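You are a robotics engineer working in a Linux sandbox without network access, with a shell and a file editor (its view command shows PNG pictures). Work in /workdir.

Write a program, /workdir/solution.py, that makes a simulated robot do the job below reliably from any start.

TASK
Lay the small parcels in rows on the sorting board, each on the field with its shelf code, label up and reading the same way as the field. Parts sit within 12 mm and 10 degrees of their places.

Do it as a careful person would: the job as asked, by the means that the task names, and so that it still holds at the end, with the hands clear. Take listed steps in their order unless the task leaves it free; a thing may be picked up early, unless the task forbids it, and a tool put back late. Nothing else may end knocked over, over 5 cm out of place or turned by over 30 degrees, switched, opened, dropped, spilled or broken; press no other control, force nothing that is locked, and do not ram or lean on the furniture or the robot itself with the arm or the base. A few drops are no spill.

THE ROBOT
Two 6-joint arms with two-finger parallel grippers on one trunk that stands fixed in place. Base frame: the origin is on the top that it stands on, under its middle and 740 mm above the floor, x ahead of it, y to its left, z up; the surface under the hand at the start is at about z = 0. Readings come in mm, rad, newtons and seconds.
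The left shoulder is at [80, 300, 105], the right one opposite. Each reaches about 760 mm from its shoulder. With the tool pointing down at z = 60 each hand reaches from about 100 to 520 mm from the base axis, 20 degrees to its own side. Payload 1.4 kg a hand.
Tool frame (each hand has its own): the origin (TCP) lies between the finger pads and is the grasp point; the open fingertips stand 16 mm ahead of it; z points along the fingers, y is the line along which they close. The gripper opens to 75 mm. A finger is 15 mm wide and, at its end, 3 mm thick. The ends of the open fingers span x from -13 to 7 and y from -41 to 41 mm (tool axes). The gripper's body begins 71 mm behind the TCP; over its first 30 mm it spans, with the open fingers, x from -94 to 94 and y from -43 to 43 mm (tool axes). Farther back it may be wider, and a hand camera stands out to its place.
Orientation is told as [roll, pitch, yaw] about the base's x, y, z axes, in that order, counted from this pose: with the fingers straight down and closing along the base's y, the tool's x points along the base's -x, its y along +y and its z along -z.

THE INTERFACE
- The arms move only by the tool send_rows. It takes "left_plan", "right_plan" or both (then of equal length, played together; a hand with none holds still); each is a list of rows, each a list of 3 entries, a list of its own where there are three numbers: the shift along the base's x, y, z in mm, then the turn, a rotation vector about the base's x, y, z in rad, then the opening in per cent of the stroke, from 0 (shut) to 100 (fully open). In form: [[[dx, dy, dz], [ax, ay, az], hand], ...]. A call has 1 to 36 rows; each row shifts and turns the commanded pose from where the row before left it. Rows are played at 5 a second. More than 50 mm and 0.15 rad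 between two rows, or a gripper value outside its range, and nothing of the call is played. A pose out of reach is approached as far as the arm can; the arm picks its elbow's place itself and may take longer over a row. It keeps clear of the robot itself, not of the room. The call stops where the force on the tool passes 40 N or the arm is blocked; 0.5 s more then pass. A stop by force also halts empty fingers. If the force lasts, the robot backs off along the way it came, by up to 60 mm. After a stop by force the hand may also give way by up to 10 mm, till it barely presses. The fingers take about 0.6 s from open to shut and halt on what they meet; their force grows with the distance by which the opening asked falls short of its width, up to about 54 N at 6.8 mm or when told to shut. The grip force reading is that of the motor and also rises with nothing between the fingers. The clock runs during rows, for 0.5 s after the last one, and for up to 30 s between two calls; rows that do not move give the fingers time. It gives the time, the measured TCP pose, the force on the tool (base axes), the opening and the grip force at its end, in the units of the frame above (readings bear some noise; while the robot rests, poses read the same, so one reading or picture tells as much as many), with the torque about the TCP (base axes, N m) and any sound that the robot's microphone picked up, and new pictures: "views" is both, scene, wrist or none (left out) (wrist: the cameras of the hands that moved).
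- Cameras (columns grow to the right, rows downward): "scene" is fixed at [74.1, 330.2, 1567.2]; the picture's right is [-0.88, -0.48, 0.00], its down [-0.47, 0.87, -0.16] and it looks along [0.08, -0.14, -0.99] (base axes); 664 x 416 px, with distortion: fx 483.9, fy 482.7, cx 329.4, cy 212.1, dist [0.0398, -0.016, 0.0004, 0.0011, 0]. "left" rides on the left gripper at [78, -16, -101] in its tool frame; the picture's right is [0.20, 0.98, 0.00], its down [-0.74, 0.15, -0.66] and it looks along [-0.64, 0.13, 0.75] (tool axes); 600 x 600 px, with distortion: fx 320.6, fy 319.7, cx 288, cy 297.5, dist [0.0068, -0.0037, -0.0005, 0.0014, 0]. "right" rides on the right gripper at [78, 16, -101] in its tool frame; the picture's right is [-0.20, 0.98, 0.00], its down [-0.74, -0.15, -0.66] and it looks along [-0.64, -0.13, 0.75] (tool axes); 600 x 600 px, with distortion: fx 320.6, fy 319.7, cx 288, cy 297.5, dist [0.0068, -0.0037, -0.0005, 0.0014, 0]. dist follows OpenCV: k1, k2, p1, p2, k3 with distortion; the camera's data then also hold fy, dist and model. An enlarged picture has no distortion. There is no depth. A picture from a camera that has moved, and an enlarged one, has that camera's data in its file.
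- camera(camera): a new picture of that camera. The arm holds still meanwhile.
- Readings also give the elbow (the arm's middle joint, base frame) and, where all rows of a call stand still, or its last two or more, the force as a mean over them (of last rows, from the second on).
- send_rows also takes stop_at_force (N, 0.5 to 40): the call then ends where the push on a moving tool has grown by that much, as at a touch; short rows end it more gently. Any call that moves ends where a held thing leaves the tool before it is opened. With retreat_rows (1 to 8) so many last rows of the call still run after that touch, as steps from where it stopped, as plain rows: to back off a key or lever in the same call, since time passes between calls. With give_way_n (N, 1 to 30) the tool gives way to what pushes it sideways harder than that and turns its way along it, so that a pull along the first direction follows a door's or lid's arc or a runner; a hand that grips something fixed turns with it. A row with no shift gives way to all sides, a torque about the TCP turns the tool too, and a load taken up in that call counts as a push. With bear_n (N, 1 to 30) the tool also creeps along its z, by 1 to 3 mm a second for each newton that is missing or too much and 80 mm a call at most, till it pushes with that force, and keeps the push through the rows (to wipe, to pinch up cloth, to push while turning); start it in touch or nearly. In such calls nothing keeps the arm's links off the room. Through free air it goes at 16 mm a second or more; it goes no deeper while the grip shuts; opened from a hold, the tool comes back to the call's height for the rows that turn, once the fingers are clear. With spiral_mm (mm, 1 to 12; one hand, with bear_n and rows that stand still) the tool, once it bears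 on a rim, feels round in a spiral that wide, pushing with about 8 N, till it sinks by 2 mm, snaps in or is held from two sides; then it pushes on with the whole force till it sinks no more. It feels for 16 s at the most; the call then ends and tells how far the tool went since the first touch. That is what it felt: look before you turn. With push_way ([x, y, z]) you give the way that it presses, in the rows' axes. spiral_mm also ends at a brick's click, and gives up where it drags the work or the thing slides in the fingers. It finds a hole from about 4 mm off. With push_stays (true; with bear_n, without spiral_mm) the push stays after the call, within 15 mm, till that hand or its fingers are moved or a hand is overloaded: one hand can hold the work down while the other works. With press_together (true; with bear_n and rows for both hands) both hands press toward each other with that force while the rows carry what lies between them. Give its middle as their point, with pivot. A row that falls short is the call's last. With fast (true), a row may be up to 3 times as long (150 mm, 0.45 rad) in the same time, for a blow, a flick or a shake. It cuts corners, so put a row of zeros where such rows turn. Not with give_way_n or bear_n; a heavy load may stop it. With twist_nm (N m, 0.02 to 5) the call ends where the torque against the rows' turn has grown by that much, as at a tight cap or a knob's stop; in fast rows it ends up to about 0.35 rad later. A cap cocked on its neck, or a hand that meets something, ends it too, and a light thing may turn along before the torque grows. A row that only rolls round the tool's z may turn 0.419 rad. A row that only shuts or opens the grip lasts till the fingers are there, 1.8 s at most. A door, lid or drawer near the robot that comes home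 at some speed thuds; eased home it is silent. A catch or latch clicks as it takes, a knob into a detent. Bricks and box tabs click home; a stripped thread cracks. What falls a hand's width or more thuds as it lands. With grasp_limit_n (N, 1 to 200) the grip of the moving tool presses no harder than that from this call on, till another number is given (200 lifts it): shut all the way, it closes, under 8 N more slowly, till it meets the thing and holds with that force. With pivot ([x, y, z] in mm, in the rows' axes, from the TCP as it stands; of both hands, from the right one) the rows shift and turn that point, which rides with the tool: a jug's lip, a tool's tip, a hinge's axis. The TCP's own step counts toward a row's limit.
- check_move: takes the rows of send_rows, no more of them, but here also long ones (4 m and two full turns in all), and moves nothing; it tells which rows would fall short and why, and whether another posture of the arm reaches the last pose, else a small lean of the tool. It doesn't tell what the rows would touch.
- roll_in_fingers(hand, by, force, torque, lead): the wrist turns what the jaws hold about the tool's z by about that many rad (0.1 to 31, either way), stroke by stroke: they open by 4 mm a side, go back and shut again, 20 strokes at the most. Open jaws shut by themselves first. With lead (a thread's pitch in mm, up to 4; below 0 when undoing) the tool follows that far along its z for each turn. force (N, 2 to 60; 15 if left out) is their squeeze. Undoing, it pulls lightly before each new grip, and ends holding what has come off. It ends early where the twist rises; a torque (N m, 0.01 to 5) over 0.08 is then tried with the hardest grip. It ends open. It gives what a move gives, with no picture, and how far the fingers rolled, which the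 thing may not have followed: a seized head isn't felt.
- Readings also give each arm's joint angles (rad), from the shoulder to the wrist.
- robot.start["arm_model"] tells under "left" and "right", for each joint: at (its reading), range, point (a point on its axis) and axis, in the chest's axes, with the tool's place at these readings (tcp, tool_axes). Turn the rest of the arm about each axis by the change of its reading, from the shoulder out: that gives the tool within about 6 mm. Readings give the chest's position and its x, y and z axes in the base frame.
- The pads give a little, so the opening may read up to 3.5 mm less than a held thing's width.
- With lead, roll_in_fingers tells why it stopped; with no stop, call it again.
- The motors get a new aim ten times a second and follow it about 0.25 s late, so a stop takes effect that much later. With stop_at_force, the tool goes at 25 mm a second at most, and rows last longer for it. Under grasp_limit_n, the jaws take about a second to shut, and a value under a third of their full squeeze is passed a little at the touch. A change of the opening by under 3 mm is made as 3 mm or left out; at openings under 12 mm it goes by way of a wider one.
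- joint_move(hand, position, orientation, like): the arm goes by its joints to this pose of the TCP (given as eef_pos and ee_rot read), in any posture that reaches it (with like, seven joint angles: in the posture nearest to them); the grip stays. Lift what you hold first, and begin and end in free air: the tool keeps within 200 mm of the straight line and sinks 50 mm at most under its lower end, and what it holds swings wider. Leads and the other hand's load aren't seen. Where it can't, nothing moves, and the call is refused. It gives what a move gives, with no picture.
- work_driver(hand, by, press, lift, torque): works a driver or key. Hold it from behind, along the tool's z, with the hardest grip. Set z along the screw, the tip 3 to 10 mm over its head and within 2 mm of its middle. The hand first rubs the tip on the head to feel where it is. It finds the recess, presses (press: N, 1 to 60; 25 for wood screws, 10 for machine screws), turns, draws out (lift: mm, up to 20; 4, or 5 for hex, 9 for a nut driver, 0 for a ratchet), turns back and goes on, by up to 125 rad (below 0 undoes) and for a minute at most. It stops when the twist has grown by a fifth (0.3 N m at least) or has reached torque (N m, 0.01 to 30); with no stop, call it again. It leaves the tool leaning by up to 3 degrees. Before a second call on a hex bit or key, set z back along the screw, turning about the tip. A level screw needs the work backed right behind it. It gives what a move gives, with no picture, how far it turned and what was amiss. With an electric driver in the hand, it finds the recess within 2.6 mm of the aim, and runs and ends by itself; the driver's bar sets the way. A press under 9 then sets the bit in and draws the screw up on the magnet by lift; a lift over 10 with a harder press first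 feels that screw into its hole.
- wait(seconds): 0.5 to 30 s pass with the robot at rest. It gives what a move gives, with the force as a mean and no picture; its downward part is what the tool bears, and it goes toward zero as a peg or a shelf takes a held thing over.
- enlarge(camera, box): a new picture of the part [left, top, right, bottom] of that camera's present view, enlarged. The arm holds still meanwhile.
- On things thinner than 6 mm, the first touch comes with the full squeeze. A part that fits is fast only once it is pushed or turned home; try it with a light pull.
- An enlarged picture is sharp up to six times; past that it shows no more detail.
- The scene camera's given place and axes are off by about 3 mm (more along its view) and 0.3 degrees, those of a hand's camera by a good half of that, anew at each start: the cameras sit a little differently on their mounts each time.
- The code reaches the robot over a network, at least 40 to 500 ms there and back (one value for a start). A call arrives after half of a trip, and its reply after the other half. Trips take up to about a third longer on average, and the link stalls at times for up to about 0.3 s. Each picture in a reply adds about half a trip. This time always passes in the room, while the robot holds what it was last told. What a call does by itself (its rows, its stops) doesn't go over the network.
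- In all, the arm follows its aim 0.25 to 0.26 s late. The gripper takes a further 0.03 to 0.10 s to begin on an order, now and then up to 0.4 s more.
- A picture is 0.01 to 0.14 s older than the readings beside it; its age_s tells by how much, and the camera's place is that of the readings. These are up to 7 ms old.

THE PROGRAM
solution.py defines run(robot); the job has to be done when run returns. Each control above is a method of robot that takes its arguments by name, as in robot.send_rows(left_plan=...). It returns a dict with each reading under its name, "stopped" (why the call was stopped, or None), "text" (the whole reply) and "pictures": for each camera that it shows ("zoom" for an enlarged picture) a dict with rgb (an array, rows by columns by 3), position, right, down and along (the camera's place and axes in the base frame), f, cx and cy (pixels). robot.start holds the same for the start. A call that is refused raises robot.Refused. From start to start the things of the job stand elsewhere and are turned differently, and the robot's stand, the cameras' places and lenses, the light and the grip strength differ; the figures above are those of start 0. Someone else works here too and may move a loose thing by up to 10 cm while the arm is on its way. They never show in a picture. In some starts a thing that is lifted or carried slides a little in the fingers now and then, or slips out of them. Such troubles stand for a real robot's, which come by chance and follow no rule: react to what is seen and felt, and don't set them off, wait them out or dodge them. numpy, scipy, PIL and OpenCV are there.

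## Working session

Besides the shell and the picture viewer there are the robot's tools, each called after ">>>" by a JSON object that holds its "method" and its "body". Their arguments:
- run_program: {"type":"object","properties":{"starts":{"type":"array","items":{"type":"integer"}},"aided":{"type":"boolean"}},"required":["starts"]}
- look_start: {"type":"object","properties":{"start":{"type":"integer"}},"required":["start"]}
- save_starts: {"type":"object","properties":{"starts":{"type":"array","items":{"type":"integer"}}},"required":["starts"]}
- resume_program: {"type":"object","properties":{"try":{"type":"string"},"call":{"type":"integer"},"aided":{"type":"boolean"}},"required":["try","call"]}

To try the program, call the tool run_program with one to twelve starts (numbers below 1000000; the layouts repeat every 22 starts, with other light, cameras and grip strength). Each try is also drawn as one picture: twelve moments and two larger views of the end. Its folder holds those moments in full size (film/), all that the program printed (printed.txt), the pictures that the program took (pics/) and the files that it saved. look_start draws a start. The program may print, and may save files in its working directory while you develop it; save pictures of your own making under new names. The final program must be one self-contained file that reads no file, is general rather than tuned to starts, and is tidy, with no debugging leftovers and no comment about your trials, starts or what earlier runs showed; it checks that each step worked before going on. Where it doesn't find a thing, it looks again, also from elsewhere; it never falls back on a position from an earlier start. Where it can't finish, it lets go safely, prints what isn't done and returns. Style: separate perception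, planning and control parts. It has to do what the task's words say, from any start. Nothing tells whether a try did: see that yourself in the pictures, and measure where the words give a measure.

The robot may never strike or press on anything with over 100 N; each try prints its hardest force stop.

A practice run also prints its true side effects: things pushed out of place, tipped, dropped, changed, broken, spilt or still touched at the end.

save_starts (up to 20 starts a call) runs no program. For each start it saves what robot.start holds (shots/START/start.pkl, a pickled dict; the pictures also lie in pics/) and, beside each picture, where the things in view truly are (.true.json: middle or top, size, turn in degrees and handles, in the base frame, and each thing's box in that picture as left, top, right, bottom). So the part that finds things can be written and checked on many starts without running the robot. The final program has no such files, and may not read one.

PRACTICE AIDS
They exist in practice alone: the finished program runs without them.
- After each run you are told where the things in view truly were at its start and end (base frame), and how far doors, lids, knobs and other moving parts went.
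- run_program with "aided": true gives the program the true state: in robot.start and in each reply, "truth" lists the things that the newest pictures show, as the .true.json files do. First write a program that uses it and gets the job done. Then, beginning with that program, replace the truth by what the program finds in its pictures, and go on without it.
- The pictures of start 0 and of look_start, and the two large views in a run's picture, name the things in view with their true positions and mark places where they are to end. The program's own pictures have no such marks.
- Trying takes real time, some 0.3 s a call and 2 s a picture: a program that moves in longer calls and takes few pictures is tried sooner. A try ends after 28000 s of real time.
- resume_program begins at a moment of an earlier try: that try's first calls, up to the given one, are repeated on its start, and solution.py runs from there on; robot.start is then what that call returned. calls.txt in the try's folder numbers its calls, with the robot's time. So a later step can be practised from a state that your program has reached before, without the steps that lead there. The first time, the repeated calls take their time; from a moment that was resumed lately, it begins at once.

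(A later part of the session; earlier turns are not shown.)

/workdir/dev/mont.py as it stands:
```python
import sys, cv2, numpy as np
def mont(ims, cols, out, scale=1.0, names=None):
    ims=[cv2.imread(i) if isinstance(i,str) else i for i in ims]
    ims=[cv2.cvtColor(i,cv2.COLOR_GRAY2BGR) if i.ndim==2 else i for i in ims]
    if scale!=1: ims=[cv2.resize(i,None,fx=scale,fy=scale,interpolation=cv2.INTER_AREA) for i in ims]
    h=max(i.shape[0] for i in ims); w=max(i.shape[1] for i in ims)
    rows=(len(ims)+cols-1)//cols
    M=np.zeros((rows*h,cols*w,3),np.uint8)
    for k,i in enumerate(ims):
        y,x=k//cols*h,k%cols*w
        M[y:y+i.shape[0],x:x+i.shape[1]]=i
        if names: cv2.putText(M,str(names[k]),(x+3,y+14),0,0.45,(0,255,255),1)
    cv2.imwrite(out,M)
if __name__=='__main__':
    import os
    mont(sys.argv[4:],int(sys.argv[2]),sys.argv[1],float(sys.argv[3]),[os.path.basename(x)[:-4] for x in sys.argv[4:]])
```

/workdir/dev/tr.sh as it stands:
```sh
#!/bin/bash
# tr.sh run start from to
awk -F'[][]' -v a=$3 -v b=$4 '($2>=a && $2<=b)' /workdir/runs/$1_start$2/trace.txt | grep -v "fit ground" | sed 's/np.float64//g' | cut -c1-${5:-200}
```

```bash
cd /workdir; cut -c1-230 runs/016_start49/trace.txt | sed -n 1,150p
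```

```text
[1]    rows l 24 t=5.5 F [-0.7, 2.2, 2.1] w 74.9 0.2  
[14] survey 11
[14]     8-6 (203.0,-295.7,42.0 y-118.8 t0.0) [52.  92.2 42. ] guess   true 8-6 [202.0, -303.0, 20.0] y-119.0 t0
[14]     8-2 (199.2,-163.2,42.0 y33.0 t0.0) [ 49.5 106.7  42. ] guess   true 8-2 [198.0, -169.0, 21.0] y33.0 t0
[14]     11-4 (220.6,-38.6,42.0 y-75.6 t0.0) [49.6 84.9 42. ] guess   true 11-4 [218.0, -44.0, 24.0] y-75.0 t0
[14]     11-3 (415.8,-167.3,42.0 y-62.7 t0.0) [ 44.4 104.3  42. ] guess   true 11-3 [416.0, -174.0, 19.0] y-62.0 t0
[14]     8-5 (193.6,755.8,42.0 y103.1 t0.0) [ 47.4 114.9  42. ] guess   true 8-5 [189.0, 748.0, 23.0] y103.0 t0
[14]     8-1 (414.8,569.6,42.0 y106.8 t0.0) [ 52.4 113.4  42. ] guess   true 8-1 [408.0, 561.0, 25.0] y107.0 t0
[14]     11-5 (446.0,689.4,42.0 y4.0 t0.0) [52.  96.7 42. ] guess   true 11-5 [445.0, 689.0, 16.0] y4.0 t0
[14]     8-3 (346.5,778.5,42.0 y-68.2 t0.0) [45.  88.3 42. ] guess   true 8-3 [339.0, 766.0, 27.0] y-68.0 t0
[14]     11-6 (382.2,-280.4,42.0 y35.9 t0.0) [46.9 95.2 42. ] guess   true 11-6 [381.0, -286.0, 22.0] y36.0 t0
[14]     None (254.8,491.4,50.1 y75.4 t0.0) [ 48.8 109.2  50.1]   suspected true 11-2 [250.0, 485.0, 27.0] y-146.0 t90
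[14]     None (432.6,-56.6,49.6 y105.7 t0.0) [35.6 98.8 49.6]   suspected true 8-4 [428.0, -61.0, 27.0] y-122.0 t90
[15]    rows l 14 t=21.3 F [-0.7, -0.3, -0.8] w 74.9 0.0  
[26] survey 12
[26]     8-6 (203.1,-295.6,42.0 y-118.8 t0.0) [52.  92.2 42. ] guess   true 8-6 [202.0, -303.0, 20.0] y-119.0 t0
[26]     8-2 (199.2,-163.2,42.0 y33.0 t0.0) [ 49.5 106.7  42. ] guess   true 8-2 [198.0, -169.0, 21.0] y33.0 t0
[26]     11-4 (220.6,-38.6,42.0 y-75.7 t0.0) [49.6 84.9 42. ] guess   true 11-4 [218.0, -44.0, 24.0] y-75.0 t0
[26]     11-3 (415.8,-167.3,42.0 y-62.6 t0.0) [ 44.4 104.3  42. ] guess   true 11-3 [416.0, -174.0, 19.0] y-62.0 t0
[26]     8-5 (193.7,755.8,42.0 y103.1 t0.0) [ 47.4 114.9  42. ] guess   true 8-5 [189.0, 748.0, 23.0] y103.0 t0
[26]     8-1 (414.8,569.6,42.0 y106.8 t0.0) [ 52.4 113.4  42. ] guess   true 8-1 [408.0, 561.0, 25.0] y107.0 t0
[26]     11-5 (446.0,689.5,42.0 y4.0 t0.0) [52.  96.7 42. ] guess   true 11-5 [445.0, 689.0, 16.0] y4.0 t0
[26]     8-3 (346.5,778.6,42.0 y-68.2 t0.0) [45.  88.3 42. ] guess   true 8-3 [339.0, 766.0, 27.0] y-68.0 t0
[26]     11-6 (382.2,-280.5,42.0 y35.9 t0.0) [46.9 95.2 42. ] guess   true 11-6 [381.0, -286.0, 22.0] y36.0 t0
[26]     None (266.4,622.1,53.5 y124.9 t0.0) [59.8 95.3 53.5]   suspected true 11-2 [250.0, 485.0, 27.0] y-146.0 t90
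[26]     None (432.6,-56.6,47.7 y105.2 t0.0) [36.3 99.4 47.7]   suspected true 8-4 [428.0, -61.0, 27.0] y-122.0 t90
[26]     None (74.4,533.4,49.7 y167.5 t0.0) [49.5 94.5 49.7]   suspected true 11-1 [72.0, 531.0, 17.0] y-11.0 t0
[26] INSPECT None (266.4,622.1,53.5 y124.9 t0.0) sideways 
[27]    rows r 14 t=34.7 F [1.7, 1.8, -2.9] w 74.9 0.0  
[28]    rows l 17 t=38.8 F [-1.1, 1.5, -0.6] w 74.9 0.1  
[28]    -> (238.3,58.0,130.0 y0.0 t0.0) err [-2.7  0.6 -0.1] [-0.2 -0.2 -0.4]
[29]      fit ground ag 0.90 area 843.46 [ -4.9 -10.2   0.2] [-1.9  0.6  2.1]
[29]    located l (238.9,65.1,129.2 y103.3 t1.9) miss [ 3.3  6.5 -0.7] [ 1.9 -0.6 -2.1]
[30]    rows l 17 t=43.5 F [-3.3, -5.1, -1.6] w 74.9 0.1  
[30]    -> (312.2,556.5,115.0 y0.0 t0.0) err [ 2.5 -3.2 -0.2] [0.1 0.5 0.1]
[31]      fit ground ag 0.73 area 559.62 [-9.9  4.6  1.2] [1.9 1.3 0. ]
[31]    located l (322.0,552.6,115.0 y103.7 t2.0) miss [ 7.3 -0.7  0.3] [-1.9 -1.3 -0. ]
[31]      outline [-14.   14.6  -1.6] [ 0.   0.  17.5] [57.9 92.4 52. ] support [-0.31  0.99]
[31]   examine None -> None true 11-2 [250.0, 485.0, 27.0] y-146.0 t90
[31] SETBACK a parcel isn't where it was expected
[32]    rows l 16 t=48.1 F [-1.3, 3.0, 1.7] w 74.9 0.1  
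[43] survey 11
[43]     8-6 (203.0,-295.6,42.0 y-118.8 t0.0) [52.  92.2 42. ] guess   true 8-6 [202.0, -303.0, 20.0] y-119.0 t0
[43]     8-2 (199.2,-163.2,42.0 y33.0 t0.0) [ 49.5 106.7  42. ] guess   true 8-2 [198.0, -169.0, 21.0] y33.0 t0
[43]     11-4 (220.6,-38.6,42.0 y-75.7 t0.0) [49.6 84.9 42. ] guess   true 11-4 [218.0, -44.0, 24.0] y-75.0 t0
[43]     11-3 (415.8,-167.3,42.0 y-62.6 t0.0) [ 44.4 104.3  42. ] guess   true 11-3 [416.0, -174.0, 19.0] y-62.0 t0
[43]     8-5 (193.6,755.8,42.0 y103.1 t0.0) [ 47.4 114.9  42. ] guess   true 8-5 [189.0, 748.0, 23.0] y103.0 t0
[43]     8-1 (414.8,569.6,42.0 y106.8 t0.0) [ 52.4 113.4  42. ] guess   true 8-1 [408.0, 561.0, 25.0] y107.0 t0
[43]     11-5 (446.0,689.4,42.0 y4.0 t0.0) [52.  96.7 42. ] guess   true 11-5 [445.0, 689.0, 16.0] y4.0 t0
[43]     8-3 (346.5,778.6,42.0 y-68.2 t0.0) [45.  88.3 42. ] guess   true 8-3 [339.0, 766.0, 27.0] y-68.0 t0
[43]     11-6 (382.2,-280.5,42.0 y35.9 t0.0) [46.9 95.2 42. ] guess   true 11-6 [381.0, -286.0, 22.0] y36.0 t0
[43]     None (254.7,491.2,50.8 y75.4 t0.0) [ 48.8 109.4  50.8]   suspected true 11-2 [250.0, 485.0, 27.0] y-146.0 t90
[43]     None (432.7,-56.7,48.6 y105.6 t0.0) [36.1 99.2 48.6]   suspected true 8-4 [428.0, -61.0, 27.0] y-122.0 t90
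[44]    rows l 14 t=58.4 F [0.2, 1.7, 1.7] w 74.9 0.0  
[55] survey 13
[55]     8-6 (203.0,-295.6,42.0 y-118.8 t0.0) [52.  92.2 42. ] guess   true 8-6 [202.0, -303.0, 20.0] y-119.0 t0
[55]     8-2 (199.2,-163.2,42.0 y33.0 t0.0) [ 49.5 106.7  42. ] guess   true 8-2 [198.0, -169.0, 21.0] y33.0 t0
[55]     11-4 (220.6,-38.6,42.0 y-75.7 t0.0) [49.6 84.9 42. ] guess   true 11-4 [218.0, -44.0, 24.0] y-75.0 t0
[55]     11-3 (415.8,-167.3,42.0 y-62.6 t0.0) [ 44.4 104.3  42. ] guess   true 11-3 [416.0, -174.0, 19.0] y-62.0 t0
[55]     8-5 (193.7,755.8,42.0 y103.1 t0.0) [ 47.4 114.9  42. ] guess   true 8-5 [189.0, 748.0, 23.0] y103.0 t0
[55]     8-1 (414.8,569.6,42.0 y106.8 t0.0) [ 52.4 113.4  42. ] guess   true 8-1 [408.0, 561.0, 25.0] y107.0 t0
[55]     11-5 (446.0,689.4,42.0 y4.0 t0.0) [52.  96.7 42. ] guess   true 11-5 [445.0, 689.0, 16.0] y4.0 t0
[55]     8-3 (346.5,778.6,42.0 y-68.2 t0.0) [45.  88.3 42. ] guess   true 8-3 [339.0, 766.0, 27.0] y-68.0 t0
[55]     11-6 (382.2,-280.5,42.0 y35.9 t0.0) [46.9 95.2 42. ] guess   true 11-6 [381.0, -286.0, 22.0] y36.0 t0
[55]     None (432.7,-56.6,48.6 y105.6 t0.0) [35.9 99.1 48.6]   suspected true 8-4 [428.0, -61.0, 27.0] y-122.0 t90
[55]     None (257.3,625.2,51.3 y104.3 t0.0) [ 50.5 100.5  51.3]   suspected true 11-2 [250.0, 485.0, 27.0] y-146.0 t90
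[55]     None (74.3,533.5,50.5 y167.6 t0.0) [49.5 94.1 50.5]   suspected true 11-1 [72.0, 531.0, 17.0] y-11.0 t0
[55]     None (264.3,492.5,49.4 y69.7 t0.0) [49.6 92.4 49.4]   suspected true 11-2 [250.0, 485.0, 27.0] y-146.0 t90
[55] INSPECT None (432.7,-56.6,48.6 y105.6 t0.0) sideways 
[56]    rows r 14 t=71.3 F [4.2, 6.1, -5.6] w 74.9 0.1  
[57]    rows l 31 t=78.3 F [4.0, -2.9, 1.4] w 74.9 0.1  
[57]    -> (411.3,20.4,117.9 y-2.6 t10.0) err [1.6 0.5 1.6] [-0.3 -0.1  0.2]
[58]      fit ground ag 0.89 area 443.30 [-1.  -5.4 -0.5] [0.4 0.5 0.1]
[58]    located l (413.0,27.1,120.0 y-4.1 t10.9) miss [0.1 6.2 0.4] [-0.4 -0.5 -0.1]
[58]      outline [17.3  1.3  1. ] [ 0.   0.  -1.1] [ 37.1 100.7  49.5] support [0.61 0.83]
[58]   print share 0.0
[58]   examine None -> ('(450.0,-55.4,49.5 y104.5 t0.0)', [37.1, 100.7, 49.5], False) true 8-4 [428.0, -61.0, 27.0] y-122.0 t90
[58]   print share 0.06635412910205554
[58] MOVE None tip right tip from (450.0,-55.4,49.5 y-75.5 t0.0) to (336.0,140.0,45.7 y0.0 t60.2) grasp (0.0,0.0,-13.0 y90.0 t10.0) cost 6.1 real 193
[59]    rows l 32 t=87.3 F [-0.1, 0.6, -0.4] w 74.9 0.0  
[60]    rows r 30 t=94.2 F [3.2, 6.1, 2.6] w 74.9 0.1  
[60]    -> (238.3,58.0,130.0 y61.2 t6.0) err [-2.7  2.2 -1.8] [-0.2  0.2 -0. ]
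[61]      fit ground ag 0.93 area 863.28 [-0.  -8.8  2.9] [-0.2  1.5  4.9]
[61]    located r (231.8,69.6,125.0 y37.9 t6.8) miss [-3.8  9.4 -3.2] [ 0.2 -1.5 -4.9]
[62]    rows r 7 t=96.9 F [-2.9, -1.5, -1.0] w 74.9 0.1  
[62]    -> (450.0,-55.4,115.5 y24.5 t13.9) err [ 1.9 -3.2  1.3] [-0.2  0.1  0. ]
[63]      fit ground ag 0.89 area 250.40 [ 0.7 -1.6 -3.8] [-0.8  0.3 -0.3]
[63]    located r (450.6,-58.7,120.8 y29.0 t14.2) miss [-1.3 -0.1  3.9] [ 0.8 -0.3  0.3]
[63]      outline [-8.1  2.2  0.8] [0.  0.  1.3] [ 37.9 106.8  50.3] support [0.88 0.89]
[63]   print share 0.0
[63]   examine None -> ('(441.9,-53.2,50.3 y-74.2 t0.0)', [37.9, 106.8, 50.3], False) true 8-4 [428.0, -61.0, 27.0] y-122.0 t90
[64]    rows r 4 t=100.3 F [0.6, 0.0, -1.3] w 58.1 0.0  
[64]    -> (441.9,-53.2,77.3 y15.8 t10.0) err [ 1.8 -0.  -2. ] [-0.   0.1 -0.5]
[64]    sight (441.9,-53.2,50.3 y-74.2 t0.0) true 8-4 [428.0, -61.0, 27.0] y-122.0 t90
[65]    rows r 10 t=103.0 F [2.8, 1.0, 1.4] w 58.1 0.1  
[65]    -> (441.9,-53.2,37.3 y15.8 t10.0) err [-0.9  0.4  1.3] [ 0.2 -0.3 -0.2]
[65]    sight (441.9,-53.2,50.3 y-74.2 t0.0) true 8-4 [428.0, -61.0, 27.0] y-122.0 t90
[66]    rows r 1 t=104.8 F [0.6, -0.5, -0.5] w 35.6 27.1  
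[66]   held (-2.8,0.0,-11.3 y-90.0 t10.3) [ 36.1 106.8  50.3] tip to (335.9,140.0,46.5 y0.0 t60.2)
[67]    rows r 25 t=110.5 F [1.3, 4.6, -1.3] w 35.6 27.5  
[67]    -> (346.0,139.3,120.7 y-72.3 t60.7) err [-1.6  2.1 -8.3] [-0.5  1.2  0.1]
[68]      fit ground ag 0.85 area 339.25 [0.5 1.3 4.9] [ 0.5 -0.1 -0.5]
[68]    located r (344.1,141.2,107.5 y-73.0 t59.2) miss [-0.3 -0.2 -5. ] [-0.5  0.1  0.5]
[69]    rows r 3 t=112.4 F [-0.2, 0.2, -0.1] w 35.6 27.3  
[69]    -> (346.0,139.3,80.2 y-72.3 t60.7) err [0.1 0.9 8.5] [ 0.8 -0.6  0.3]
[70]    rows r 10 t=115.3 F [-0.1, -2.7, -0.1] w 35.6 27.5  
[70]    -> (346.0,139.3,40.2 y-72.3 t60.7) err [-0.2 -0.6  0.1] [-0.5 -0.1 -0.1]
[71]    rows r 1 t=116.3 F [0.0, -0.9, -0.3] w 46.5 0.6  
[72]    rows r 8 t=118.6 F [1.7, 3.3, -0.4] w 46.5 0.0  
[72]    -> (295.8,138.6,40.3 y-73.4 t60.8) err [ 3.7 -0.6 -2.6] [ 0.2 -0.3 -0.3]
[73]    rows r 7 t=120.7 F [0.9, 0.5, -2.9] w 46.5 0.0  
[73]    -> (299.4,138.0,141.6 y-73.5 t61.1) err [-1.6 -1.6 -4.6] [-0.6  0.   0. ]
[73] INSPECT None (345.4,139.1,41.1 y-0.1 t0.0) top 
[74]    rows r 2 t=122.0 F [0.6, -0.6, -1.4] w 46.5 0.1  
[74]    -> (297.8,136.5,141.6 y-74.5 t61.0) err [-0.2  0.5  0.8] [0.2 0.  0. ]
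[75]    rows r 36 t=129.9 F [-0.6, -4.1, 2.1] w 74.6 0.1  
[76]    rows r 3 t=131.2 F [-0.4, 0.3, -0.7] w 74.6 0.1  
[77]    rows l 36 t=139.2 F [-5.3, -0.5, -2.1] w 74.9 0.1  
[78]    rows l 15 t=142.8 F [-0.6, 0.9, -0.5] w 74.9 0.0  
[78]    -> (345.4,139.1,115.0 y0.0 t0.0) err [ 2.3 -1.9  2.4] [-0.5 -0.3  0.6]
[79]      fit ground ag 0.84 area 691.40 [-0.6  1.2 -1.1] [ 0.1  0.3 -0.1]
[79]    located l (347.6,136.2,118.4 y-3.0 t0.9) miss [-0.1 -1.   1.1] [-0.1 -0.3  0.1]
[79]      outline [-12.1 -10.9  -1.1] [0.  0.  4.5] [ 47.4 104.   35. ] support [0.05 1.  ]
[79]   examine None -> None true 8-4 [351.0, 120.0, 32.0] y0.0 t157
[79] SETBACK a parcel isn't where it was expected
[80]    rows l 31 t=150.3 F [-0.5, 0.2, 0.4] w 74.9 0.0  
[91] survey 10
[91]     8-6 (203.0,-295.6,42.0 y-118.8 t0.0) [52.  92.2 42. ] guess   true 8-6 [202.0, -303.0, 20.0] y-119.0 t0
[91]     8-2 (199.2,-163.2,42.0 y33.0 t0.0) [ 49.5 106.7  42. ] guess   true 8-2 [198.0, -169.0, 21.0] y33.0 t0
[91]     11-4 (220.6,-38.6,42.0 y-75.6 t0.0) [49.6 84.9 42. ] guess   true 11-4 [218.0, -44.0, 24.0] y-75.0 t0
[91]     11-3 (415.8,-167.3,42.0 y-62.6 t0.0) [ 44.4 104.3  42. ] guess   true 11-3 [416.0, -174.0, 19.0] y-62.0 t0
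[91]     8-5 (193.6,755.8,42.0 y103.1 t0.0) [ 47.4 114.9  42. ] guess   true 8-5 [189.0, 748.0, 23.0] y103.0 t0
[91]     8-1 (414.8,569.6,42.0 y106.8 t0.0) [ 52.4 113.4  42. ] guess   true 8-1 [408.0, 561.0, 25.0] y107.0 t0
[91]     11-5 (446.0,689.4,42.0 y4.0 t0.0) [52.  96.7 42. ] guess   true 11-5 [445.0, 689.0, 16.0] y4.0 t0
[91]     8-3 (346.5,778.6,42.0 y-68.2 t0.0) [45.  88.3 42. ] guess   true 8-3 [339.0, 766.0, 27.0] y-68.0 t0
[91]     11-6 (382.2,-280.5,42.0 y35.9 t0.0) [46.9 95.2 42. ] guess   true 11-6 [381.0, -286.0, 22.0] y36.0 t0
[91]     None (254.8,491.2,50.4 y75.5 t0.0) [ 48.8 109.3  50.4]   suspected true 11-2 [250.0, 485.0, 27.0] y-146.0 t90
[92]    rows l 14 t=160.5 F [-1.2, 2.1, 2.3] w 74.9 0.1  
[103] survey 12
[103]     8-6 (203.0,-295.6,42.0 y-118.8 t0.0) [52.  92.2 42. ] guess   true 8-6 [202.0, -303.0, 20.0] y-119.0 t0
[103]     8-2 (199.2,-163.2,42.0 y33.0 t0.0) [ 49.5 106.7  42. ] guess   true 8-2 [198.0, -169.0, 21.0] y33.0 t0
[103]     11-4 (220.6,-38.6,42.0 y-75.7 t0.0) [49.6 84.9 42. ] guess   true 11-4 [218.0, -44.0, 24.0] y-75.0 t0
[103]     11-3 (415.8,-167.3,42.0 y-62.6 t0.0) [ 44.4 104.3  42. ] guess   true 11-3 [416.0, -174.0, 19.0] y-62.0 t0
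[103]     8-5 (193.7,755.8,42.0 y103.1 t0.0) [ 47.4 114.9  42. ] guess   true 8-5 [189.0, 748.0, 23.0] y103.0 t0
[103]     8-1 (414.8,569.6,42.0 y106.8 t0.0) [ 52.4 113.4  42. ] guess   true 8-1 [408.0, 561.0, 25.0] y107.0 t0
[103]     11-5 (446.0,689.4,42.0 y4.0 t0.0) [52.  96.7 42. ] guess   true 11-5 [445.0, 689.0, 16.0] y4.0 t0
[103]     8-3 (346.5,778.6,42.0 y-68.2 t0.0) [45.  88.3 42. ] guess   true 8-3 [339.0, 766.0, 27.0] y-68.0 t0
[103]     11-6 (382.2,-280.5,42.0 y35.9 t0.0) [46.9 95.2 42. ] guess   true 11-6 [381.0, -286.0, 22.0] y36.0 t0
[103]     None (259.3,627.1,50.4 y107.9 t0.0) [48.4 98.9 50.4]   suspected true 8-5 [189.0, 748.0, 23.0] y103.0 t0
[103]     None (74.4,533.4,50.2 y167.6 t0.0) [49.2 94.8 50.2]   suspected true 11-1 [72.0, 531.0, 17.0] y-11.0 t0
```

```bash
cd /workdir; cat dev/t_replay.py | head -80; cat dev/load.py; cat dev/pics.py
```

```text
"""Rebuilds the ground map of a run and gives its wrist views with the logged tool poses."""
import sys,re; sys.path.insert(0,'/workdir/dev')
from load import *
from rep import load as lo, full, Fake, Done
def first_scene(run):
    log=lo('/workdir/runs/'+run.replace('_','_start')); job=Job(Fake(log)); job.survey(); return log,job
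def read_at(log,n,side):
    while side+'_eef_pos' not in log[n][2]: n-=1
    r=log[n][2]; pose=shift(*r[side+'_eef_pos']); pose[:3,:3]=Rotation.from_euler('xyz',r[side+'_ee_rot']).as_matrix(); return pose@DOWN,r[side+'_gripper_width']
def truth_at(log,n):
    SZ=dict(zip([f"{a}-{b}" for a in (8, 11) for b in range(1, 7)], [(52,108,50),(50,104,42),(46,88,54),(54,100,36),(48,110,46),(52,92,40),(48,98,33),(54,106,45),(46,102,38),(50,86,48),(52,96,31),(47,94,43)]))
    out={}
    for _,_,r in log[:n+1]:
        for t in r.get('truth') or []:
            if 'parcel' in t['name']: out[min(SZ,key=lambda k:np.abs(np.array(SZ[k])-t['size']).sum())]=t
    return out
def views(run,log,job):
    """Yields call number, side, view (located if possible), located flag, hidden boxes."""
    for n,(name,kw,r) in enumerate(log):
        if name=='camera' and kw['camera'] in SIDES:
            side=kw['camera']; arm=job.arms[side]; read,w=read_at(log,n,side); tool=arm.calibration.true(read)
            view=View.from_hand(full(r)['pictures'][side],read,tool,w)
            yield n,arm,read,tool,view
def true_boxes(log,n,off):
    out={}
    for k,t in truth_at(log,n).items():
        c=np.array(t['centre'])+off; out[k]=Box(level(c[0],c[1],c[2]+27,np.radians(t['yaw'])),np.array([60,112,54.]) if t['tilt']<30 else np.array([112,112,54.]))
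    return out
import glob, pickle, sys, time
src=''.join(open(f).read() for f in sorted(glob.glob('/workdir/src/*.py')))
open('/workdir/tmp/_all.py','w').write(src)
sys.path.insert(0,'/workdir/tmp'); sys.path.insert(0,'/workdir/dev')
from _all import *
from mont import mont
LOGS={0:'/workdir/runs/005_start0/log.pkl',**{s:f'/workdir/runs/007_start{s}/log.pkl' for s in (2,5,10,15)}}
def survey(st):
    log=pickle.load(open(LOGS[st],'rb'))
    ov=[View.of(r['pictures']['scene']) for t,r in log if t=='scene'][0]
    tiles=[View.of(r['pictures']['zoom']) for t,r in log if t=='zoom']
    import json
    tr=[t for t in json.load(open(f'/workdir/shots/{st}/pics/000_scene.true.json'))['things'] if 'parcel' in t['name']]
    return log,ov,overhead_view(ov,tiles,SURVEY_SHEET),tr
import sys; sys.path.insert(0,'/workdir/dev')
from rep import *; from mont import mont
# pics.py cols scale run_start:n,n,n ...
ims=[];names=[]
for a in sys.argv[3:]:
    run,ns=a.split(':'); log=load('/workdir/runs/'+run.replace('_','_start'))
    for n in map(int,ns.split(',')):
        while not log[n][2]['pictures']: n+=1
        im=pic(log,n); H=600; im=cv2.resize(im,(int(im.shape[1]*H/im.shape[0]),H)); 
        if im.shape[1]>600: im=cv2.resize(im,(600,int(im.shape[0]*600/im.shape[1]))); im=np.pad(im,((0,600-im.shape[0]),(0,0),(0,0)))
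        ims.append(im); names.append(f'{run}:{n}')
mont(ims,int(sys.argv[1]),'/workdir/tmp/a.png',float(sys.argv[2]),names)
```

```bash
cd /workdir; grep -n "MOVE\|SETBACK\|INSPECT\|SWEEP" runs/016_start49/trace.txt | cut -c1-190 | sed -n 1,90p
```

```text
28:[26] INSPECT None (266.4,622.1,53.5 y124.9 t0.0) sideways 
40:[31] SETBACK a parcel isn't where it was expected
69:[55] INSPECT None (432.7,-56.6,48.6 y105.6 t0.0) sideways 
79:[58] MOVE None tip right tip from (450.0,-55.4,49.5 y-75.5 t0.0) to (336.0,140.0,45.7 y0.0 t60.2) grasp (0.0,0.0,-13.0 y90.0 t10.0) cost 6.1 real 193
113:[73] INSPECT None (345.4,139.1,41.1 y-0.1 t0.0) top 
125:[79] SETBACK a parcel isn't where it was expected
152:[103] INSPECT None (74.4,533.4,50.2 y167.6 t0.0) sideways 
162:[106] MOVE None clear left clear from (80.6,535.9,47.8 y168.4 t0.0) to (345.0,-35.0,47.8 y90.0 t0.0) grasp (0.0,0.0,-13.0 y0.0 t0.0) cost 5.1 real 324
168:[108] INSPECT None (265.3,492.3,50.1 y68.5 t0.0) sideways 
177:[110] MOVE None tip left tip from (256.1,491.2,51.4 y-105.4 t0.0) to (345.0,-28.4,47.2 y-90.0 t60.5) grasp (0.0,0.0,-13.0 y0.0 t0.0) cost 4.8 real 342
211:[123] INSPECT None (276.7,61.8,50.1 y-92.3 t0.0) top 
219:[125] MOVE None tip left tip from (279.1,28.6,51.2 y-84.2 t0.0) to (275.0,77.9,52.0 y-90.0 t65.9) grasp (0.0,0.0,-13.0 y0.0 t0.0) cost 4.9 real 386
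253:[138] INSPECT None (283.2,59.7,50.1 y-91.8 t0.0) top 
261:[140] MOVE None tip left tip from (270.9,29.4,51.4 y-93.5 t0.0) to (275.0,77.6,51.6 y-90.0 t65.1) grasp (0.0,0.0,-13.0 y0.0 t0.0) cost 6.2 real 426
293:[152] INSPECT None (276.1,68.6,59.0 y-89.7 t0.0) top 
301:[154] MOVE None tip left tip from (281.4,41.4,59.8 y-73.5 t0.0) to (275.0,77.0,55.2 y-90.0 t60.2) grasp (0.0,0.0,-13.0 y0.0 t0.0) cost 4.9 real 469
333:[166] INSPECT None (345.3,-35.5,54.0 y-90.0 t0.0) top 
341:[168] MOVE None tip left tip from (349.6,-26.1,53.4 y-88.7 t0.0) to (345.0,-27.8,48.2 y-90.0 t60.2) grasp (0.0,0.0,-13.0 y90.0 t10.0) cost 5.1 real 510
373:[180] INSPECT None (312.2,68.2,50.1 y-90.0 t0.0) top 
379:[182] INSPECT None (259.3,627.1,50.4 y107.9 t0.0) sideways 
386:[184] SETBACK a parcel isn't where it was expected
416:[209] INSPECT None (74.3,533.7,49.5 y167.5 t0.0) sideways 
426:[212] MOVE None clear left clear from (80.3,534.9,46.9 y170.0 t0.0) to (345.0,-35.0,46.9 y90.0 t0.0) grasp (0.0,0.0,-13.0 y0.0 t0.0) cost 5.1 real 621
432:[214] INSPECT None (256.4,625.9,50.1 y108.0 t0.0) sideways 
439:[216] SETBACK a parcel isn't where it was expected
466:[240] SWEEP
562:[287] INSPECT None (75.1,533.5,51.0 y166.7 t0.0) sideways 
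568:[289] MOVE 11-4 place left place from (220.5,-40.0,42.0 y-77.1 t0.0) to (379.0,270.7,47.0 y89.8 t0.0) grasp (0.0,0.0,-13.0 y0.0 t0.0) cost 4.1 real 839
599:[302] SETBACK a parcel can't be set down
638:[333] INSPECT None (74.4,533.6,49.3 y167.6 t0.0) sideways 
648:[336] MOVE None clear left clear from (80.5,534.5,46.7 y169.7 t0.0) to (345.0,-35.0,46.7 y90.0 t0.0) grasp (0.0,0.0,-13.0 y0.0 t0.0) cost 5.1 real 978
654:[338] MOVE 8-5 place left place from (193.7,755.8,42.0 y103.1 t0.0) to (239.3,342.0,47.0 y89.8 t0.0) grasp (0.0,-15.0,-13.0 y-90.0 t10.0) cost 7.7 real 987
687:[352] MOVE 11-6 place right rest from (382.2,-280.5,42.0 y35.9 t0.0) to (345.0,-35.0,42.0 y90.0 t0.0) grasp (0.0,0.0,-13.0 y0.0 t0.0) cost 9.6 real 1019
723:[368] MOVE 11-6 place left place from (345.5,-33.7,43.6 y90.7 t0.0) to (379.5,412.7,48.6 y89.8 t0.0) grasp (0.0,0.0,-13.0 y-90.0 t10.0) cost 4.7 real 1051
761:[385] MOVE 11-5 place left rest from (446.0,689.4,42.0 y4.0 t0.0) to (345.0,-70.0,42.0 y135.0 t0.0) grasp (-0.0,-15.0,-13.0 y90.0 t30.0) cost 14.7 real 1089
795:[400] MOVE 11-5 place left place from (345.1,-74.2,29.9 y134.9 t0.0) to (379.3,341.7,34.9 y89.8 t0.0) grasp (0.0,0.0,-4.9 y0.0 t0.0) cost 4.8 real 1125
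828:[414] MOVE 8-6 place right rest from (203.0,-295.6,42.0 y-118.8 t0.0) to (345.0,-35.0,42.0 y0.0 t0.0) grasp (0.0,0.0,-13.0 y0.0 t0.0) cost 11.0 real 1156
864:[430] MOVE 8-6 place left place from (343.7,-33.8,40.3 y0.1 t0.0) to (239.6,413.0,45.3 y89.8 t0.0) grasp (0.0,0.0,-13.0 y0.0 t0.0) cost 5.2 real 1191
902:[447] MOVE 11-3 place right rest from (415.8,-167.3,42.0 y-62.6 t0.0) to (345.0,-70.0,42.0 y-45.0 t0.0) grasp (0.0,0.0,-13.0 y0.0 t0.0) cost 9.9 real 1224
938:[463] MOVE 11-3 place left place from (344.7,-70.3,36.3 y-44.8 t0.0) to (378.7,199.8,41.3 y89.8 t0.0) grasp (0.0,0.0,-11.3 y0.0 t0.0) cost 4.8 real 1253
970:[478] SETBACK a parcel can't be set down
1009:[508] INSPECT None (74.4,533.3,49.4 y167.4 t0.0) sideways 
1019:[511] MOVE None clear left clear from (80.6,534.9,47.0 y169.4 t0.0) to (275.0,-140.0,47.0 y45.0 t0.0) grasp (0.0,0.0,-13.0 y-90.0 t20.0) cost 7.1 real 1340
1025:[513] MOVE 8-3 place left rest from (346.5,778.6,42.0 y-68.2 t0.0) to (275.0,175.0,47.0 y-45.0 t0.0) grasp (-0.0,-15.0,-13.0 y90.0 t30.0) cost 13.6 real 1346
1062:[527] MOVE 8-3 place left place from (274.7,171.8,59.1 y-44.8 t0.0) to (238.8,200.0,59.1 y89.8 t0.0) grasp (0.0,0.0,-13.0 y0.0 t0.0) cost 4.1 real 1377
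1095:[541] MOVE 11-2 place left place from (311.0,78.6,50.1 y94.8 t0.0) to (378.5,128.8,50.1 y89.8 t0.0) grasp (0.0,0.0,-13.0 y0.0 t0.0) cost 4.1 real 1407
1128:[555] MOVE 11-1 place left rest from (76.8,525.9,47.0 y-11.4 t0.0) to (240.0,105.0,52.0 y135.0 t0.0) grasp (0.0,0.0,-13.0 y0.0 t0.0) cost 10.0 real 1432
1162:[570] MOVE 11-1 place left place from (238.4,105.0,55.4 y135.6 t0.0) to (378.2,57.8,55.4 y89.8 t0.0) grasp (0.0,0.0,-13.0 y0.0 t0.0) cost 4.4 real 1470
1196:[584] MOVE 8-1 place left place from (414.8,569.6,42.0 y106.8 t0.0) to (238.3,58.0,47.0 y89.8 t0.0) grasp (0.0,0.0,-13.0 y-90.0 t10.0) cost 4.3 real 1496
1229:[598] MOVE 8-2 place right place from (199.2,-163.2,42.0 y33.0 t0.0) to (238.6,129.0,47.0 y89.8 t0.0) grasp (0.0,0.0,-13.0 y-90.0 t10.0) cost 5.9 real 1521
1271:[614] MOVE 11-4 place left place from (219.1,-42.1,46.5 y-77.5 t0.0) to (379.0,270.7,51.8 y89.8 t0.0) grasp (0.0,0.0,-13.0 y-90.0 t20.0) cost 5.9 real 1557
1307:[630] SETBACK a parcel can't be set down
1353:[663] MOVE 11-1 place left place from (385.5,62.5,42.0 y89.4 t0.0) to (378.2,57.8,42.0 y89.8 t0.0) grasp (0.0,0.0,-12.0 y0.0 t0.0) cost 5.8 real 1663
1389:[679] MOVE 11-3 place left place from (346.1,-71.2,38.2 y-44.7 t0.0) to (378.7,199.8,43.2 y89.8 t0.0) grasp (0.0,0.0,-13.0 y-90.0 t20.0) cost 5.9 real 1698
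1419:[691] SETBACK a parcel can't be set down
1459:[721] INSPECT None (266.7,619.0,52.7 y119.4 t0.0) sideways 
1467:[724] SETBACK a parcel isn't where it was expected
1494:[748] MOVE 11-4 place left place from (209.7,-45.3,48.1 y-78.3 t0.0) to (379.0,270.7,52.0 y89.8 t0.0) grasp (-0.0,15.0,-13.0 y-90.0 t20.0) cost 7.6 real 1839
1522:[761] SETBACK a parcel can't be set down
1562:[792] MOVE 11-3 place left place from (346.2,-71.0,38.3 y-45.4 t0.0) to (378.8,202.3,43.2 y89.8 t0.0) grasp (-0.0,15.0,-13.0 y-90.0 t20.0) cost 10.5 real 1931
1590:[805] SETBACK a parcel can't be set down
1629:[835] MOVE 11-4 place left place from (212.5,-46.4,47.4 y-78.5 t0.0) to (379.0,270.7,51.5 y89.8 t0.0) grasp (0.0,0.0,-13.0 y0.0 t0.0) cost 10.3 real 2022
1661:[849] SETBACK a parcel can't be set down
1701:[880] MOVE 11-3 place left place from (348.0,-72.5,38.4 y-45.4 t0.0) to (378.7,199.8,42.8 y89.8 t0.0) grasp (0.0,0.0,-12.8 y0.0 t0.0) cost 11.3 real 2129
1729:[893] SETBACK a parcel can't be set down
1768:[923] MOVE 11-4 place left place from (213.5,-46.7,46.2 y-78.9 t0.0) to (379.0,270.7,51.4 y89.8 t0.0) grasp (0.0,0.0,-13.0 y-90.0 t20.0) cost 11.5 real 2219
1802:[938] SETBACK a parcel can't be set down
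1848:[971] MOVE 11-3 place left place from (348.9,-72.8,38.5 y-45.5 t0.0) to (378.7,199.8,43.3 y89.8 t0.0) grasp (0.0,0.0,-13.0 y-90.0 t20.0) cost 12.2 real 2321
1878:[983] SETBACK a parcel can't be set down
1922:[1014] MOVE 11-4 place left place from (200.8,-48.8,48.1 y-79.8 t0.0) to (379.0,270.7,52.0 y89.8 t0.0) grasp (0.0,-15.0,-13.0 y-90.0 t40.0) cost 12.3 real 2405
1959:[1029] SETBACK a parcel can't be set down
2003:[1061] MOVE 11-3 place left place from (351.3,-75.2,38.2 y-46.0 t0.0) to (378.7,199.8,42.6 y89.8 t0.0) grasp (0.0,0.0,-12.6 y0.0 t0.0) cost 17.6 real 2509
2031:[1074] SETBACK a parcel can't be set down
2070:[1104] MOVE 11-4 place left place from (195.5,-53.2,47.8 y-81.2 t0.0) to (379.0,270.7,52.8 y89.8 t0.0) grasp (-0.0,15.0,-13.0 y-90.0 t20.0) cost 13.6 real 2603
2100:[1118] SETBACK a parcel can't be set down
2144:[1151] MOVE 11-3 place left place from (352.6,-77.8,39.0 y-46.1 t0.0) to (378.7,199.8,43.2 y89.8 t0.0) grasp (0.0,0.0,-13.0 y-90.0 t20.0) cost 18.3 real 2690
2176:[1164] SETBACK a parcel can't be set down
2215:[1194] SWEEP
```

```bash
cd /workdir; dev/tr.sh 016 49 108 140 220; cat > tmp/tt.py <<'E'
import sys; sys.path.insert(0,'/workdir/dev')
from t_replay import *
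log=lo('/workdir/runs/016_start49')
for n in list(range(66,82))+list(range(110,127)):
    name,kw,r=log[n]
    print(n,name,kw.get('camera',''),[(t['size'],t['centre'],t['yaw'],t['tilt']) for t in r.get('truth') or [] if 'parcel' in t['name'] and t['size'][2] in (36,45)])
E
python3 tmp/tt.py
```

```text
[108]    located l (82.7,533.4,109.3 y-44.8 t0.1) miss [ 1.7 -1.5 -2.1] [ 0.1 -0.3 -0. ]
[108]   examine None -> ('(77.2,529.4,47.8 y-11.2 t0.0)', [42.5, 91.2, 47.8], [(25, '11-1'), (23, '11-4')]) true 11-1 [72.0, 531.0, 17.0] y-11.0 t0
[108] INSPECT None (265.3,492.3,50.1 y68.5 t0.0) sideways 
[109]    rows l 10 t=189.0 F [1.1, 1.8, 1.8] w 74.9 0.0  
[109]    -> (236.0,417.9,115.0 y0.0 t0.0) err [1.1 2.2 0.6] [ 0.1 -0.2 -0.1]
[110]    located l (237.2,420.0,117.0 y74.2 t0.4) miss [ 0.2 -0.   1.4] [ 0.3  0.1 -0.1]
[110]      outline [-9.2 -1.1  1.3] [0.  0.  6.2] [ 50.4 101.6  51.4] support [0.78 1.  ]
[110]   print share 0.0
[110]   examine None -> ('(256.1,491.2,51.4 y74.6 t0.0)', [50.4, 101.6, 51.4], False) true 11-2 [250.0, 485.0, 27.0] y-146.0 t90
[110]   print share 0.08462062698773284
[110] MOVE None tip left tip from (256.1,491.2,51.4 y-105.4 t0.0) to (345.0,-28.4,47.2 y-90.0 t60.5) grasp (0.0,0.0,-13.0 y0.0 t0.0) cost 4.8 real 342
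[111]    rows l 14 t=194.5 F [-4.4, -4.6, -2.3] w 74.9 0.1  
[111]    -> (256.1,491.2,114.0 y0.0 t0.0) err [-2.9 -1.2  0.9] [0.2 0.2 0.6]
[112]    located l (253.1,490.3,116.1 y128.6 t0.2) miss [-0.1  0.3  1.2] [ 0.  -0.3  0.1]
[112]      outline [-3.3 -0.5  0.6] [0.  0.  0.5] [ 49.2 105.9  51.9] support [0.94 1.  ]
[112]   print share 0.0
[112]   examine None -> ('(252.8,490.7,51.9 y-104.8 t0.0)', [49.2, 105.9, 51.9], False) true 11-2 [250.0, 485.0, 27.0] y-146.0 t90
[113]    rows l 4 t=197.5 F [0.7, 0.1, 1.7] w 69.0 0.1  
[113]    -> (252.8,490.7,78.9 y0.0 t0.0) err [1.5 0.1 2.3] [ 0.4 -0.4 -0.1]
[113]    sight (252.8,490.7,51.9 y-104.8 t0.0) true 11-2 [250.0, 485.0, 27.0] y-146.0 t90
[114]    rows l 10 t=200.2 F [0.6, 0.1, 1.2] w 69.0 0.0  
[114]    -> (252.8,490.7,38.9 y0.0 t0.0) err [ 1.   1.1 -0. ] [-0.2  0.1 -0.2]
[114]    sight (252.8,490.7,51.9 y-104.8 t0.0) true 11-2 [250.0, 485.0, 27.0] y-146.0 t90
[115]    rows l 1 t=202.1 F [3.3, 3.3, 1.1] w 44.6 26.8  
[115]   held (1.0,0.0,-14.9 y-90.0 t0.1) [ 45.1 105.9  51.9] tip to (275.0,76.9,52.2 y-90.0 t60.2)
[116]    rows l 20 t=206.8 F [1.2, 0.8, -0.1] w 44.6 27.0  
[116]    -> (276.0,63.9,121.1 y-179.9 t60.2) err [ 1.2  1.6 -3.7] [ 0.7 -0.1  0.3]
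[117]    NOT LOCATED
[118]    rows l 4 t=210.0 F [0.0, -0.4, 0.7] w 44.6 27.1  
[118]    -> (276.0,63.9,84.2 y-179.9 t60.2) err [-1.4 -1.1  1.2] [-0.   0.1  0.2]
[119]    rows l 8 t=212.6 F [-2.3, 2.3, 7.7] w 44.6 27.5  
[119]    -> (276.0,63.9,44.2 y-179.9 t60.2) err [ 1.6 -4.6 19.2] [-4.2 -1.7 -1.9]
[120]    rows l 2 t=213.6 F [-5.6, -0.6, -1.8] w 44.6 27.7  
[120]    -> (279.2,54.6,82.7 y-178.1 t68.5) err [ -2.7   5.  -17.7] [3.8 1.7 1.4]
[121]    rows l 1 t=214.7 F [-1.8, -0.5, 2.1] w 54.8 0.1  
[122]    rows l 8 t=217.0 F [-2.2, -3.0, 1.6] w 54.5 0.0  
[122]    -> (276.3,108.5,69.3 y-178.9 t65.7) err [ 0.7 -1.4  0.7] [-0.8 -0.  -0.3]
[123]    rows l 5 t=218.7 F [0.2, -1.5, -0.9] w 54.8 0.1  
[123]    -> (277.1,107.1,141.8 y-179.1 t66.5) err [-0.5  2.8 -6.4] [1.3 1.5 0.4]
[123] INSPECT None (276.7,61.8,50.1 y-92.3 t0.0) top 
[124]    rows l 13 t=222.3 F [-3.0, 3.2, -1.2] w 74.6 0.0  
[124]    -> (276.7,61.8,115.0 y0.0 t0.0) err [ 0.5 -0.   2.2] [-0.  -0.5 -0.5]
[125]    located l (277.3,61.8,117.2 y44.2 t1.1) miss [ 0.1 -0.   0.1] [ 0.4 -0.5  0. ]
[125]      outline [  2.4 -33.2   1.1] [0.  0.  8.1] [ 54.7 109.8  46.2] support [0.82 0.88]
[125]   print share 0.0
[125]   examine None -> ('(279.1,28.6,51.2 y-84.2 t0.0)', [54.7, 109.8, 46.2], False) true 11-2 [277.0, 21.0, 32.0] y-85.0 t90
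[125] MOVE None tip left tip from (279.1,28.6,51.2 y-84.2 t0.0) to (275.0,77.9,52.0 y-90.0 t65.9) grasp (0.0,0.0,-13.0 y0.0 t0.0) cost 4.9 real 386
[126]    rows l 3 t=225.3 F [-2.3, 2.6, -1.5] w 74.6 0.1  
[126]    -> (279.1,28.6,114.0 y0.0 t0.0) err [0.4 1.8 0.4] [ 0.1 -0.2 -0. ]
[127]    located l (279.6,30.2,113.9 y81.0 t0.4) miss [ 0.1 -0.2 -0.5] [ 0.1 -0.1 -0.1]
[127]      outline [0.  0.3 0.3] [0.  0.  1.3] [ 53.3 112.3  46.5] support [0.89 0.98]
[127]   print share 0.0
[127]   examine None -> ('(279.1,28.9,51.5 y-83.0 t0.0)', [53.3, 112.3, 46.5], False) true 11-2 [277.0, 21.0, 32.0] y-85.0 t90
[128]    rows l 4 t=228.5 F [0.4, -0.1, 1.0] w 74.6 0.0  
[128]    -> (279.1,28.9,78.5 y0.0 t0.0) err [ 0.3 -1.1  1.3] [ 0.   0.  -0.2]
[128]    sight (279.1,28.9,51.5 y-83.0 t0.0) true 11-2 [277.0, 21.0, 32.0] y-85.0 t90
[129]    rows l 10 t=231.2 F [-0.7, 0.0, 0.6] w 74.6 0.1  
[129]    -> (279.1,28.9,38.5 y0.0 t0.0) err [ 0.9 -1.8  0.6] [-0.3  0.2  0.3]
[129]    sight (279.1,28.9,51.5 y-83.0 t0.0) true 11-2 [277.0, 21.0, 32.0] y-85.0 t90
[130]    rows l 1 t=233.3 F [5.0, -4.1, 0.1] w 44.6 27.4  
[130]   held (-0.3,0.0,-14.1 y-90.0 t0.3) [ 45.1 112.3  46.5] tip to (275.0,77.6,51.6 y-90.0 t65.0)
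[131]    rows l 15 t=237.0 F [-0.2, -1.0, 2.3] w 44.6 27.3  
[131]    -> (274.6,64.8,121.5 y179.5 t65.0) err [ 0.6  1.6 -2.8] [1.  0.3 0.3]
[132]    NOT LOCATED
[133]    rows l 4 t=240.4 F [-1.7, 0.5, 1.6] w 44.6 27.2  
[133]    -> (274.6,64.8,85.1 y179.5 t65.0) err [-0.4  0.6  1.6] [-0.2 -0.2  0. ]
[134]    rows l 8 t=242.9 F [-1.0, 1.8, 7.7] w 44.6 26.8  
[134]    -> (274.6,64.8,45.1 y179.5 t65.0) err [ 5.6 -5.4 18.8] [-3.7 -3.6 -1.7]
[135]    rows l 2 t=244.0 F [-2.4, 2.2, 2.8] w 44.6 27.3  
[135]    -> (285.9,54.0,82.7 y-173.2 t72.3) err [ -5.4   4.8 -17.1] [3.2 3.3 1.5]
[136]    rows l 1 t=245.2 F [0.0, -0.3, 3.4] w 55.4 0.0  
[137]    rows l 8 t=247.4 F [-0.5, -1.6, 2.3] w 55.4 0.0  
[137]    -> (282.4,107.4,70.0 y-175.5 t69.9) err [ 0.2 -2.1  0.8] [-1.  -0.7 -0.6]
[138]    rows l 5 t=249.1 F [-0.2, -0.3, -1.9] w 55.8 0.0  
[138]    -> (282.6,105.3,142.6 y-175.1 t71.0) err [ -3.8   2.4 -10.5] [2.  2.7 0.8]
[138] INSPECT None (283.2,59.7,50.1 y-91.8 t0.0) top 
[139]    rows l 13 t=252.8 F [-1.5, 2.6, -1.5] w 74.6 0.0  
[139]    -> (283.2,59.7,115.0 y0.0 t0.0) err [1.3 1.2 4.2] [-0.7 -0.3 -0.5]
[140]    located l (284.9,61.3,119.6 y-139.3 t0.8) miss [0.4 0.3 0.3] [-0.1  0.   0. ]
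[140]      outline [-12.3 -30.3   1.3] [ 0.   0.  -1.7] [ 53.5 111.7  46.4] support [0.91 0.95]
[140]   print share 0.007165495383767397
[140]   examine None -> ('(270.9,29.4,51.4 y-93.5 t0.0)', [53.5, 111.7, 46.4], False) true 11-2 [270.0, 22.0, 28.0] y-93.0 t180
[140] MOVE None tip left tip from (270.9,29.4,51.4 y-93.5 t0.0) to (275.0,77.6,51.6 y-90.0 t65.1) grasp (0.0,0.0,-13.0 y0.0 t0.0) cost 6.2 real 426
66 send_rows  [([54.0, 100.0, 36.0], [428.0, -62.0, 27.0], -132.0, 90), ([54.0, 106.0, 45.0], [250.0, 485.0, 27.0], -146.0, 90)]
67 send_rows  [([54.0, 100.0, 36.0], [352.0, 122.0, 101.0], 0.0, 149), ([54.0, 106.0, 45.0], [250.0, 485.0, 27.0], -146.0, 90)]
68 camera right [([54.0, 100.0, 36.0], [352.0, 122.0, 101.0], 0.0, 149), ([54.0, 106.0, 45.0], [250.0, 485.0, 27.0], -146.0, 90)]
69 send_rows  [([54.0, 100.0, 36.0], [354.0, 121.0, 83.0], 1.0, 151), ([54.0, 106.0, 45.0], [250.0, 485.0, 27.0], -146.0, 90)]
70 send_rows  [([54.0, 100.0, 36.0], [353.0, 120.0, 34.0], 0.0, 150), ([54.0, 106.0, 45.0], [250.0, 485.0, 27.0], -146.0, 90)]
71 send_rows  [([54.0, 100.0, 36.0], [351.0, 120.0, 32.0], 0.0, 157), ([54.0, 106.0, 45.0], [250.0, 485.0, 27.0], -146.0, 90)]
72 send_rows  []
73 send_rows  []
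74 send_rows  []
75 send_rows  []
76 send_rows  []
77 send_rows  []
78 send_rows  []
79 camera left []
80 send_rows  []
81 camera scene []
110 camera left []
111 send_rows  []
112 camera left []
113 send_rows  []
114 send_rows  []
115 send_rows  []
116 send_rows  []
117 camera left []
118 send_rows  []
119 send_rows  [([54.0, 100.0, 36.0], [338.0, 116.0, 23.0], 5.0, 180), ([54.0, 106.0, 45.0], [274.0, 48.0, 58.0], 89.0, 27)]
120 send_rows  [([54.0, 100.0, 36.0], [338.0, 116.0, 23.0], 5.0, 180), ([54.0, 106.0, 45.0], [273.0, 48.0, 58.0], 89.0, 26)]
121 send_rows  [([54.0, 100.0, 36.0], [338.0, 116.0, 23.0], 5.0, 180), ([54.0, 106.0, 45.0], [277.0, 21.0, 32.0], -85.0, 90)]
122 send_rows  [([54.0, 100.0, 36.0], [339.0, 162.0, 23.0], 5.0, 180), ([54.0, 106.0, 45.0], [277.0, 21.0, 32.0], -85.0, 90)]
123 send_rows  [([54.0, 100.0, 36.0], [339.0, 162.0, 23.0], 5.0, 180), ([54.0, 106.0, 45.0], [277.0, 21.0, 32.0], -85.0, 90)]
124 send_rows  [([54.0, 100.0, 36.0], [339.0, 162.0, 23.0], 5.0, 180), ([54.0, 106.0, 45.0], [277.0, 21.0, 32.0], -85.0, 90)]
125 camera left [([54.0, 100.0, 36.0], [339.0, 162.0, 23.0], 5.0, 180), ([54.0, 106.0, 45.0], [277.0, 21.0, 32.0], -85.0, 90)]
126 send_rows  [([54.0, 100.0, 36.0], [339.0, 162.0, 23.0], 5.0, 180), ([54.0, 106.0, 45.0], [277.0, 21.0, 32.0], -85.0, 90)]
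```

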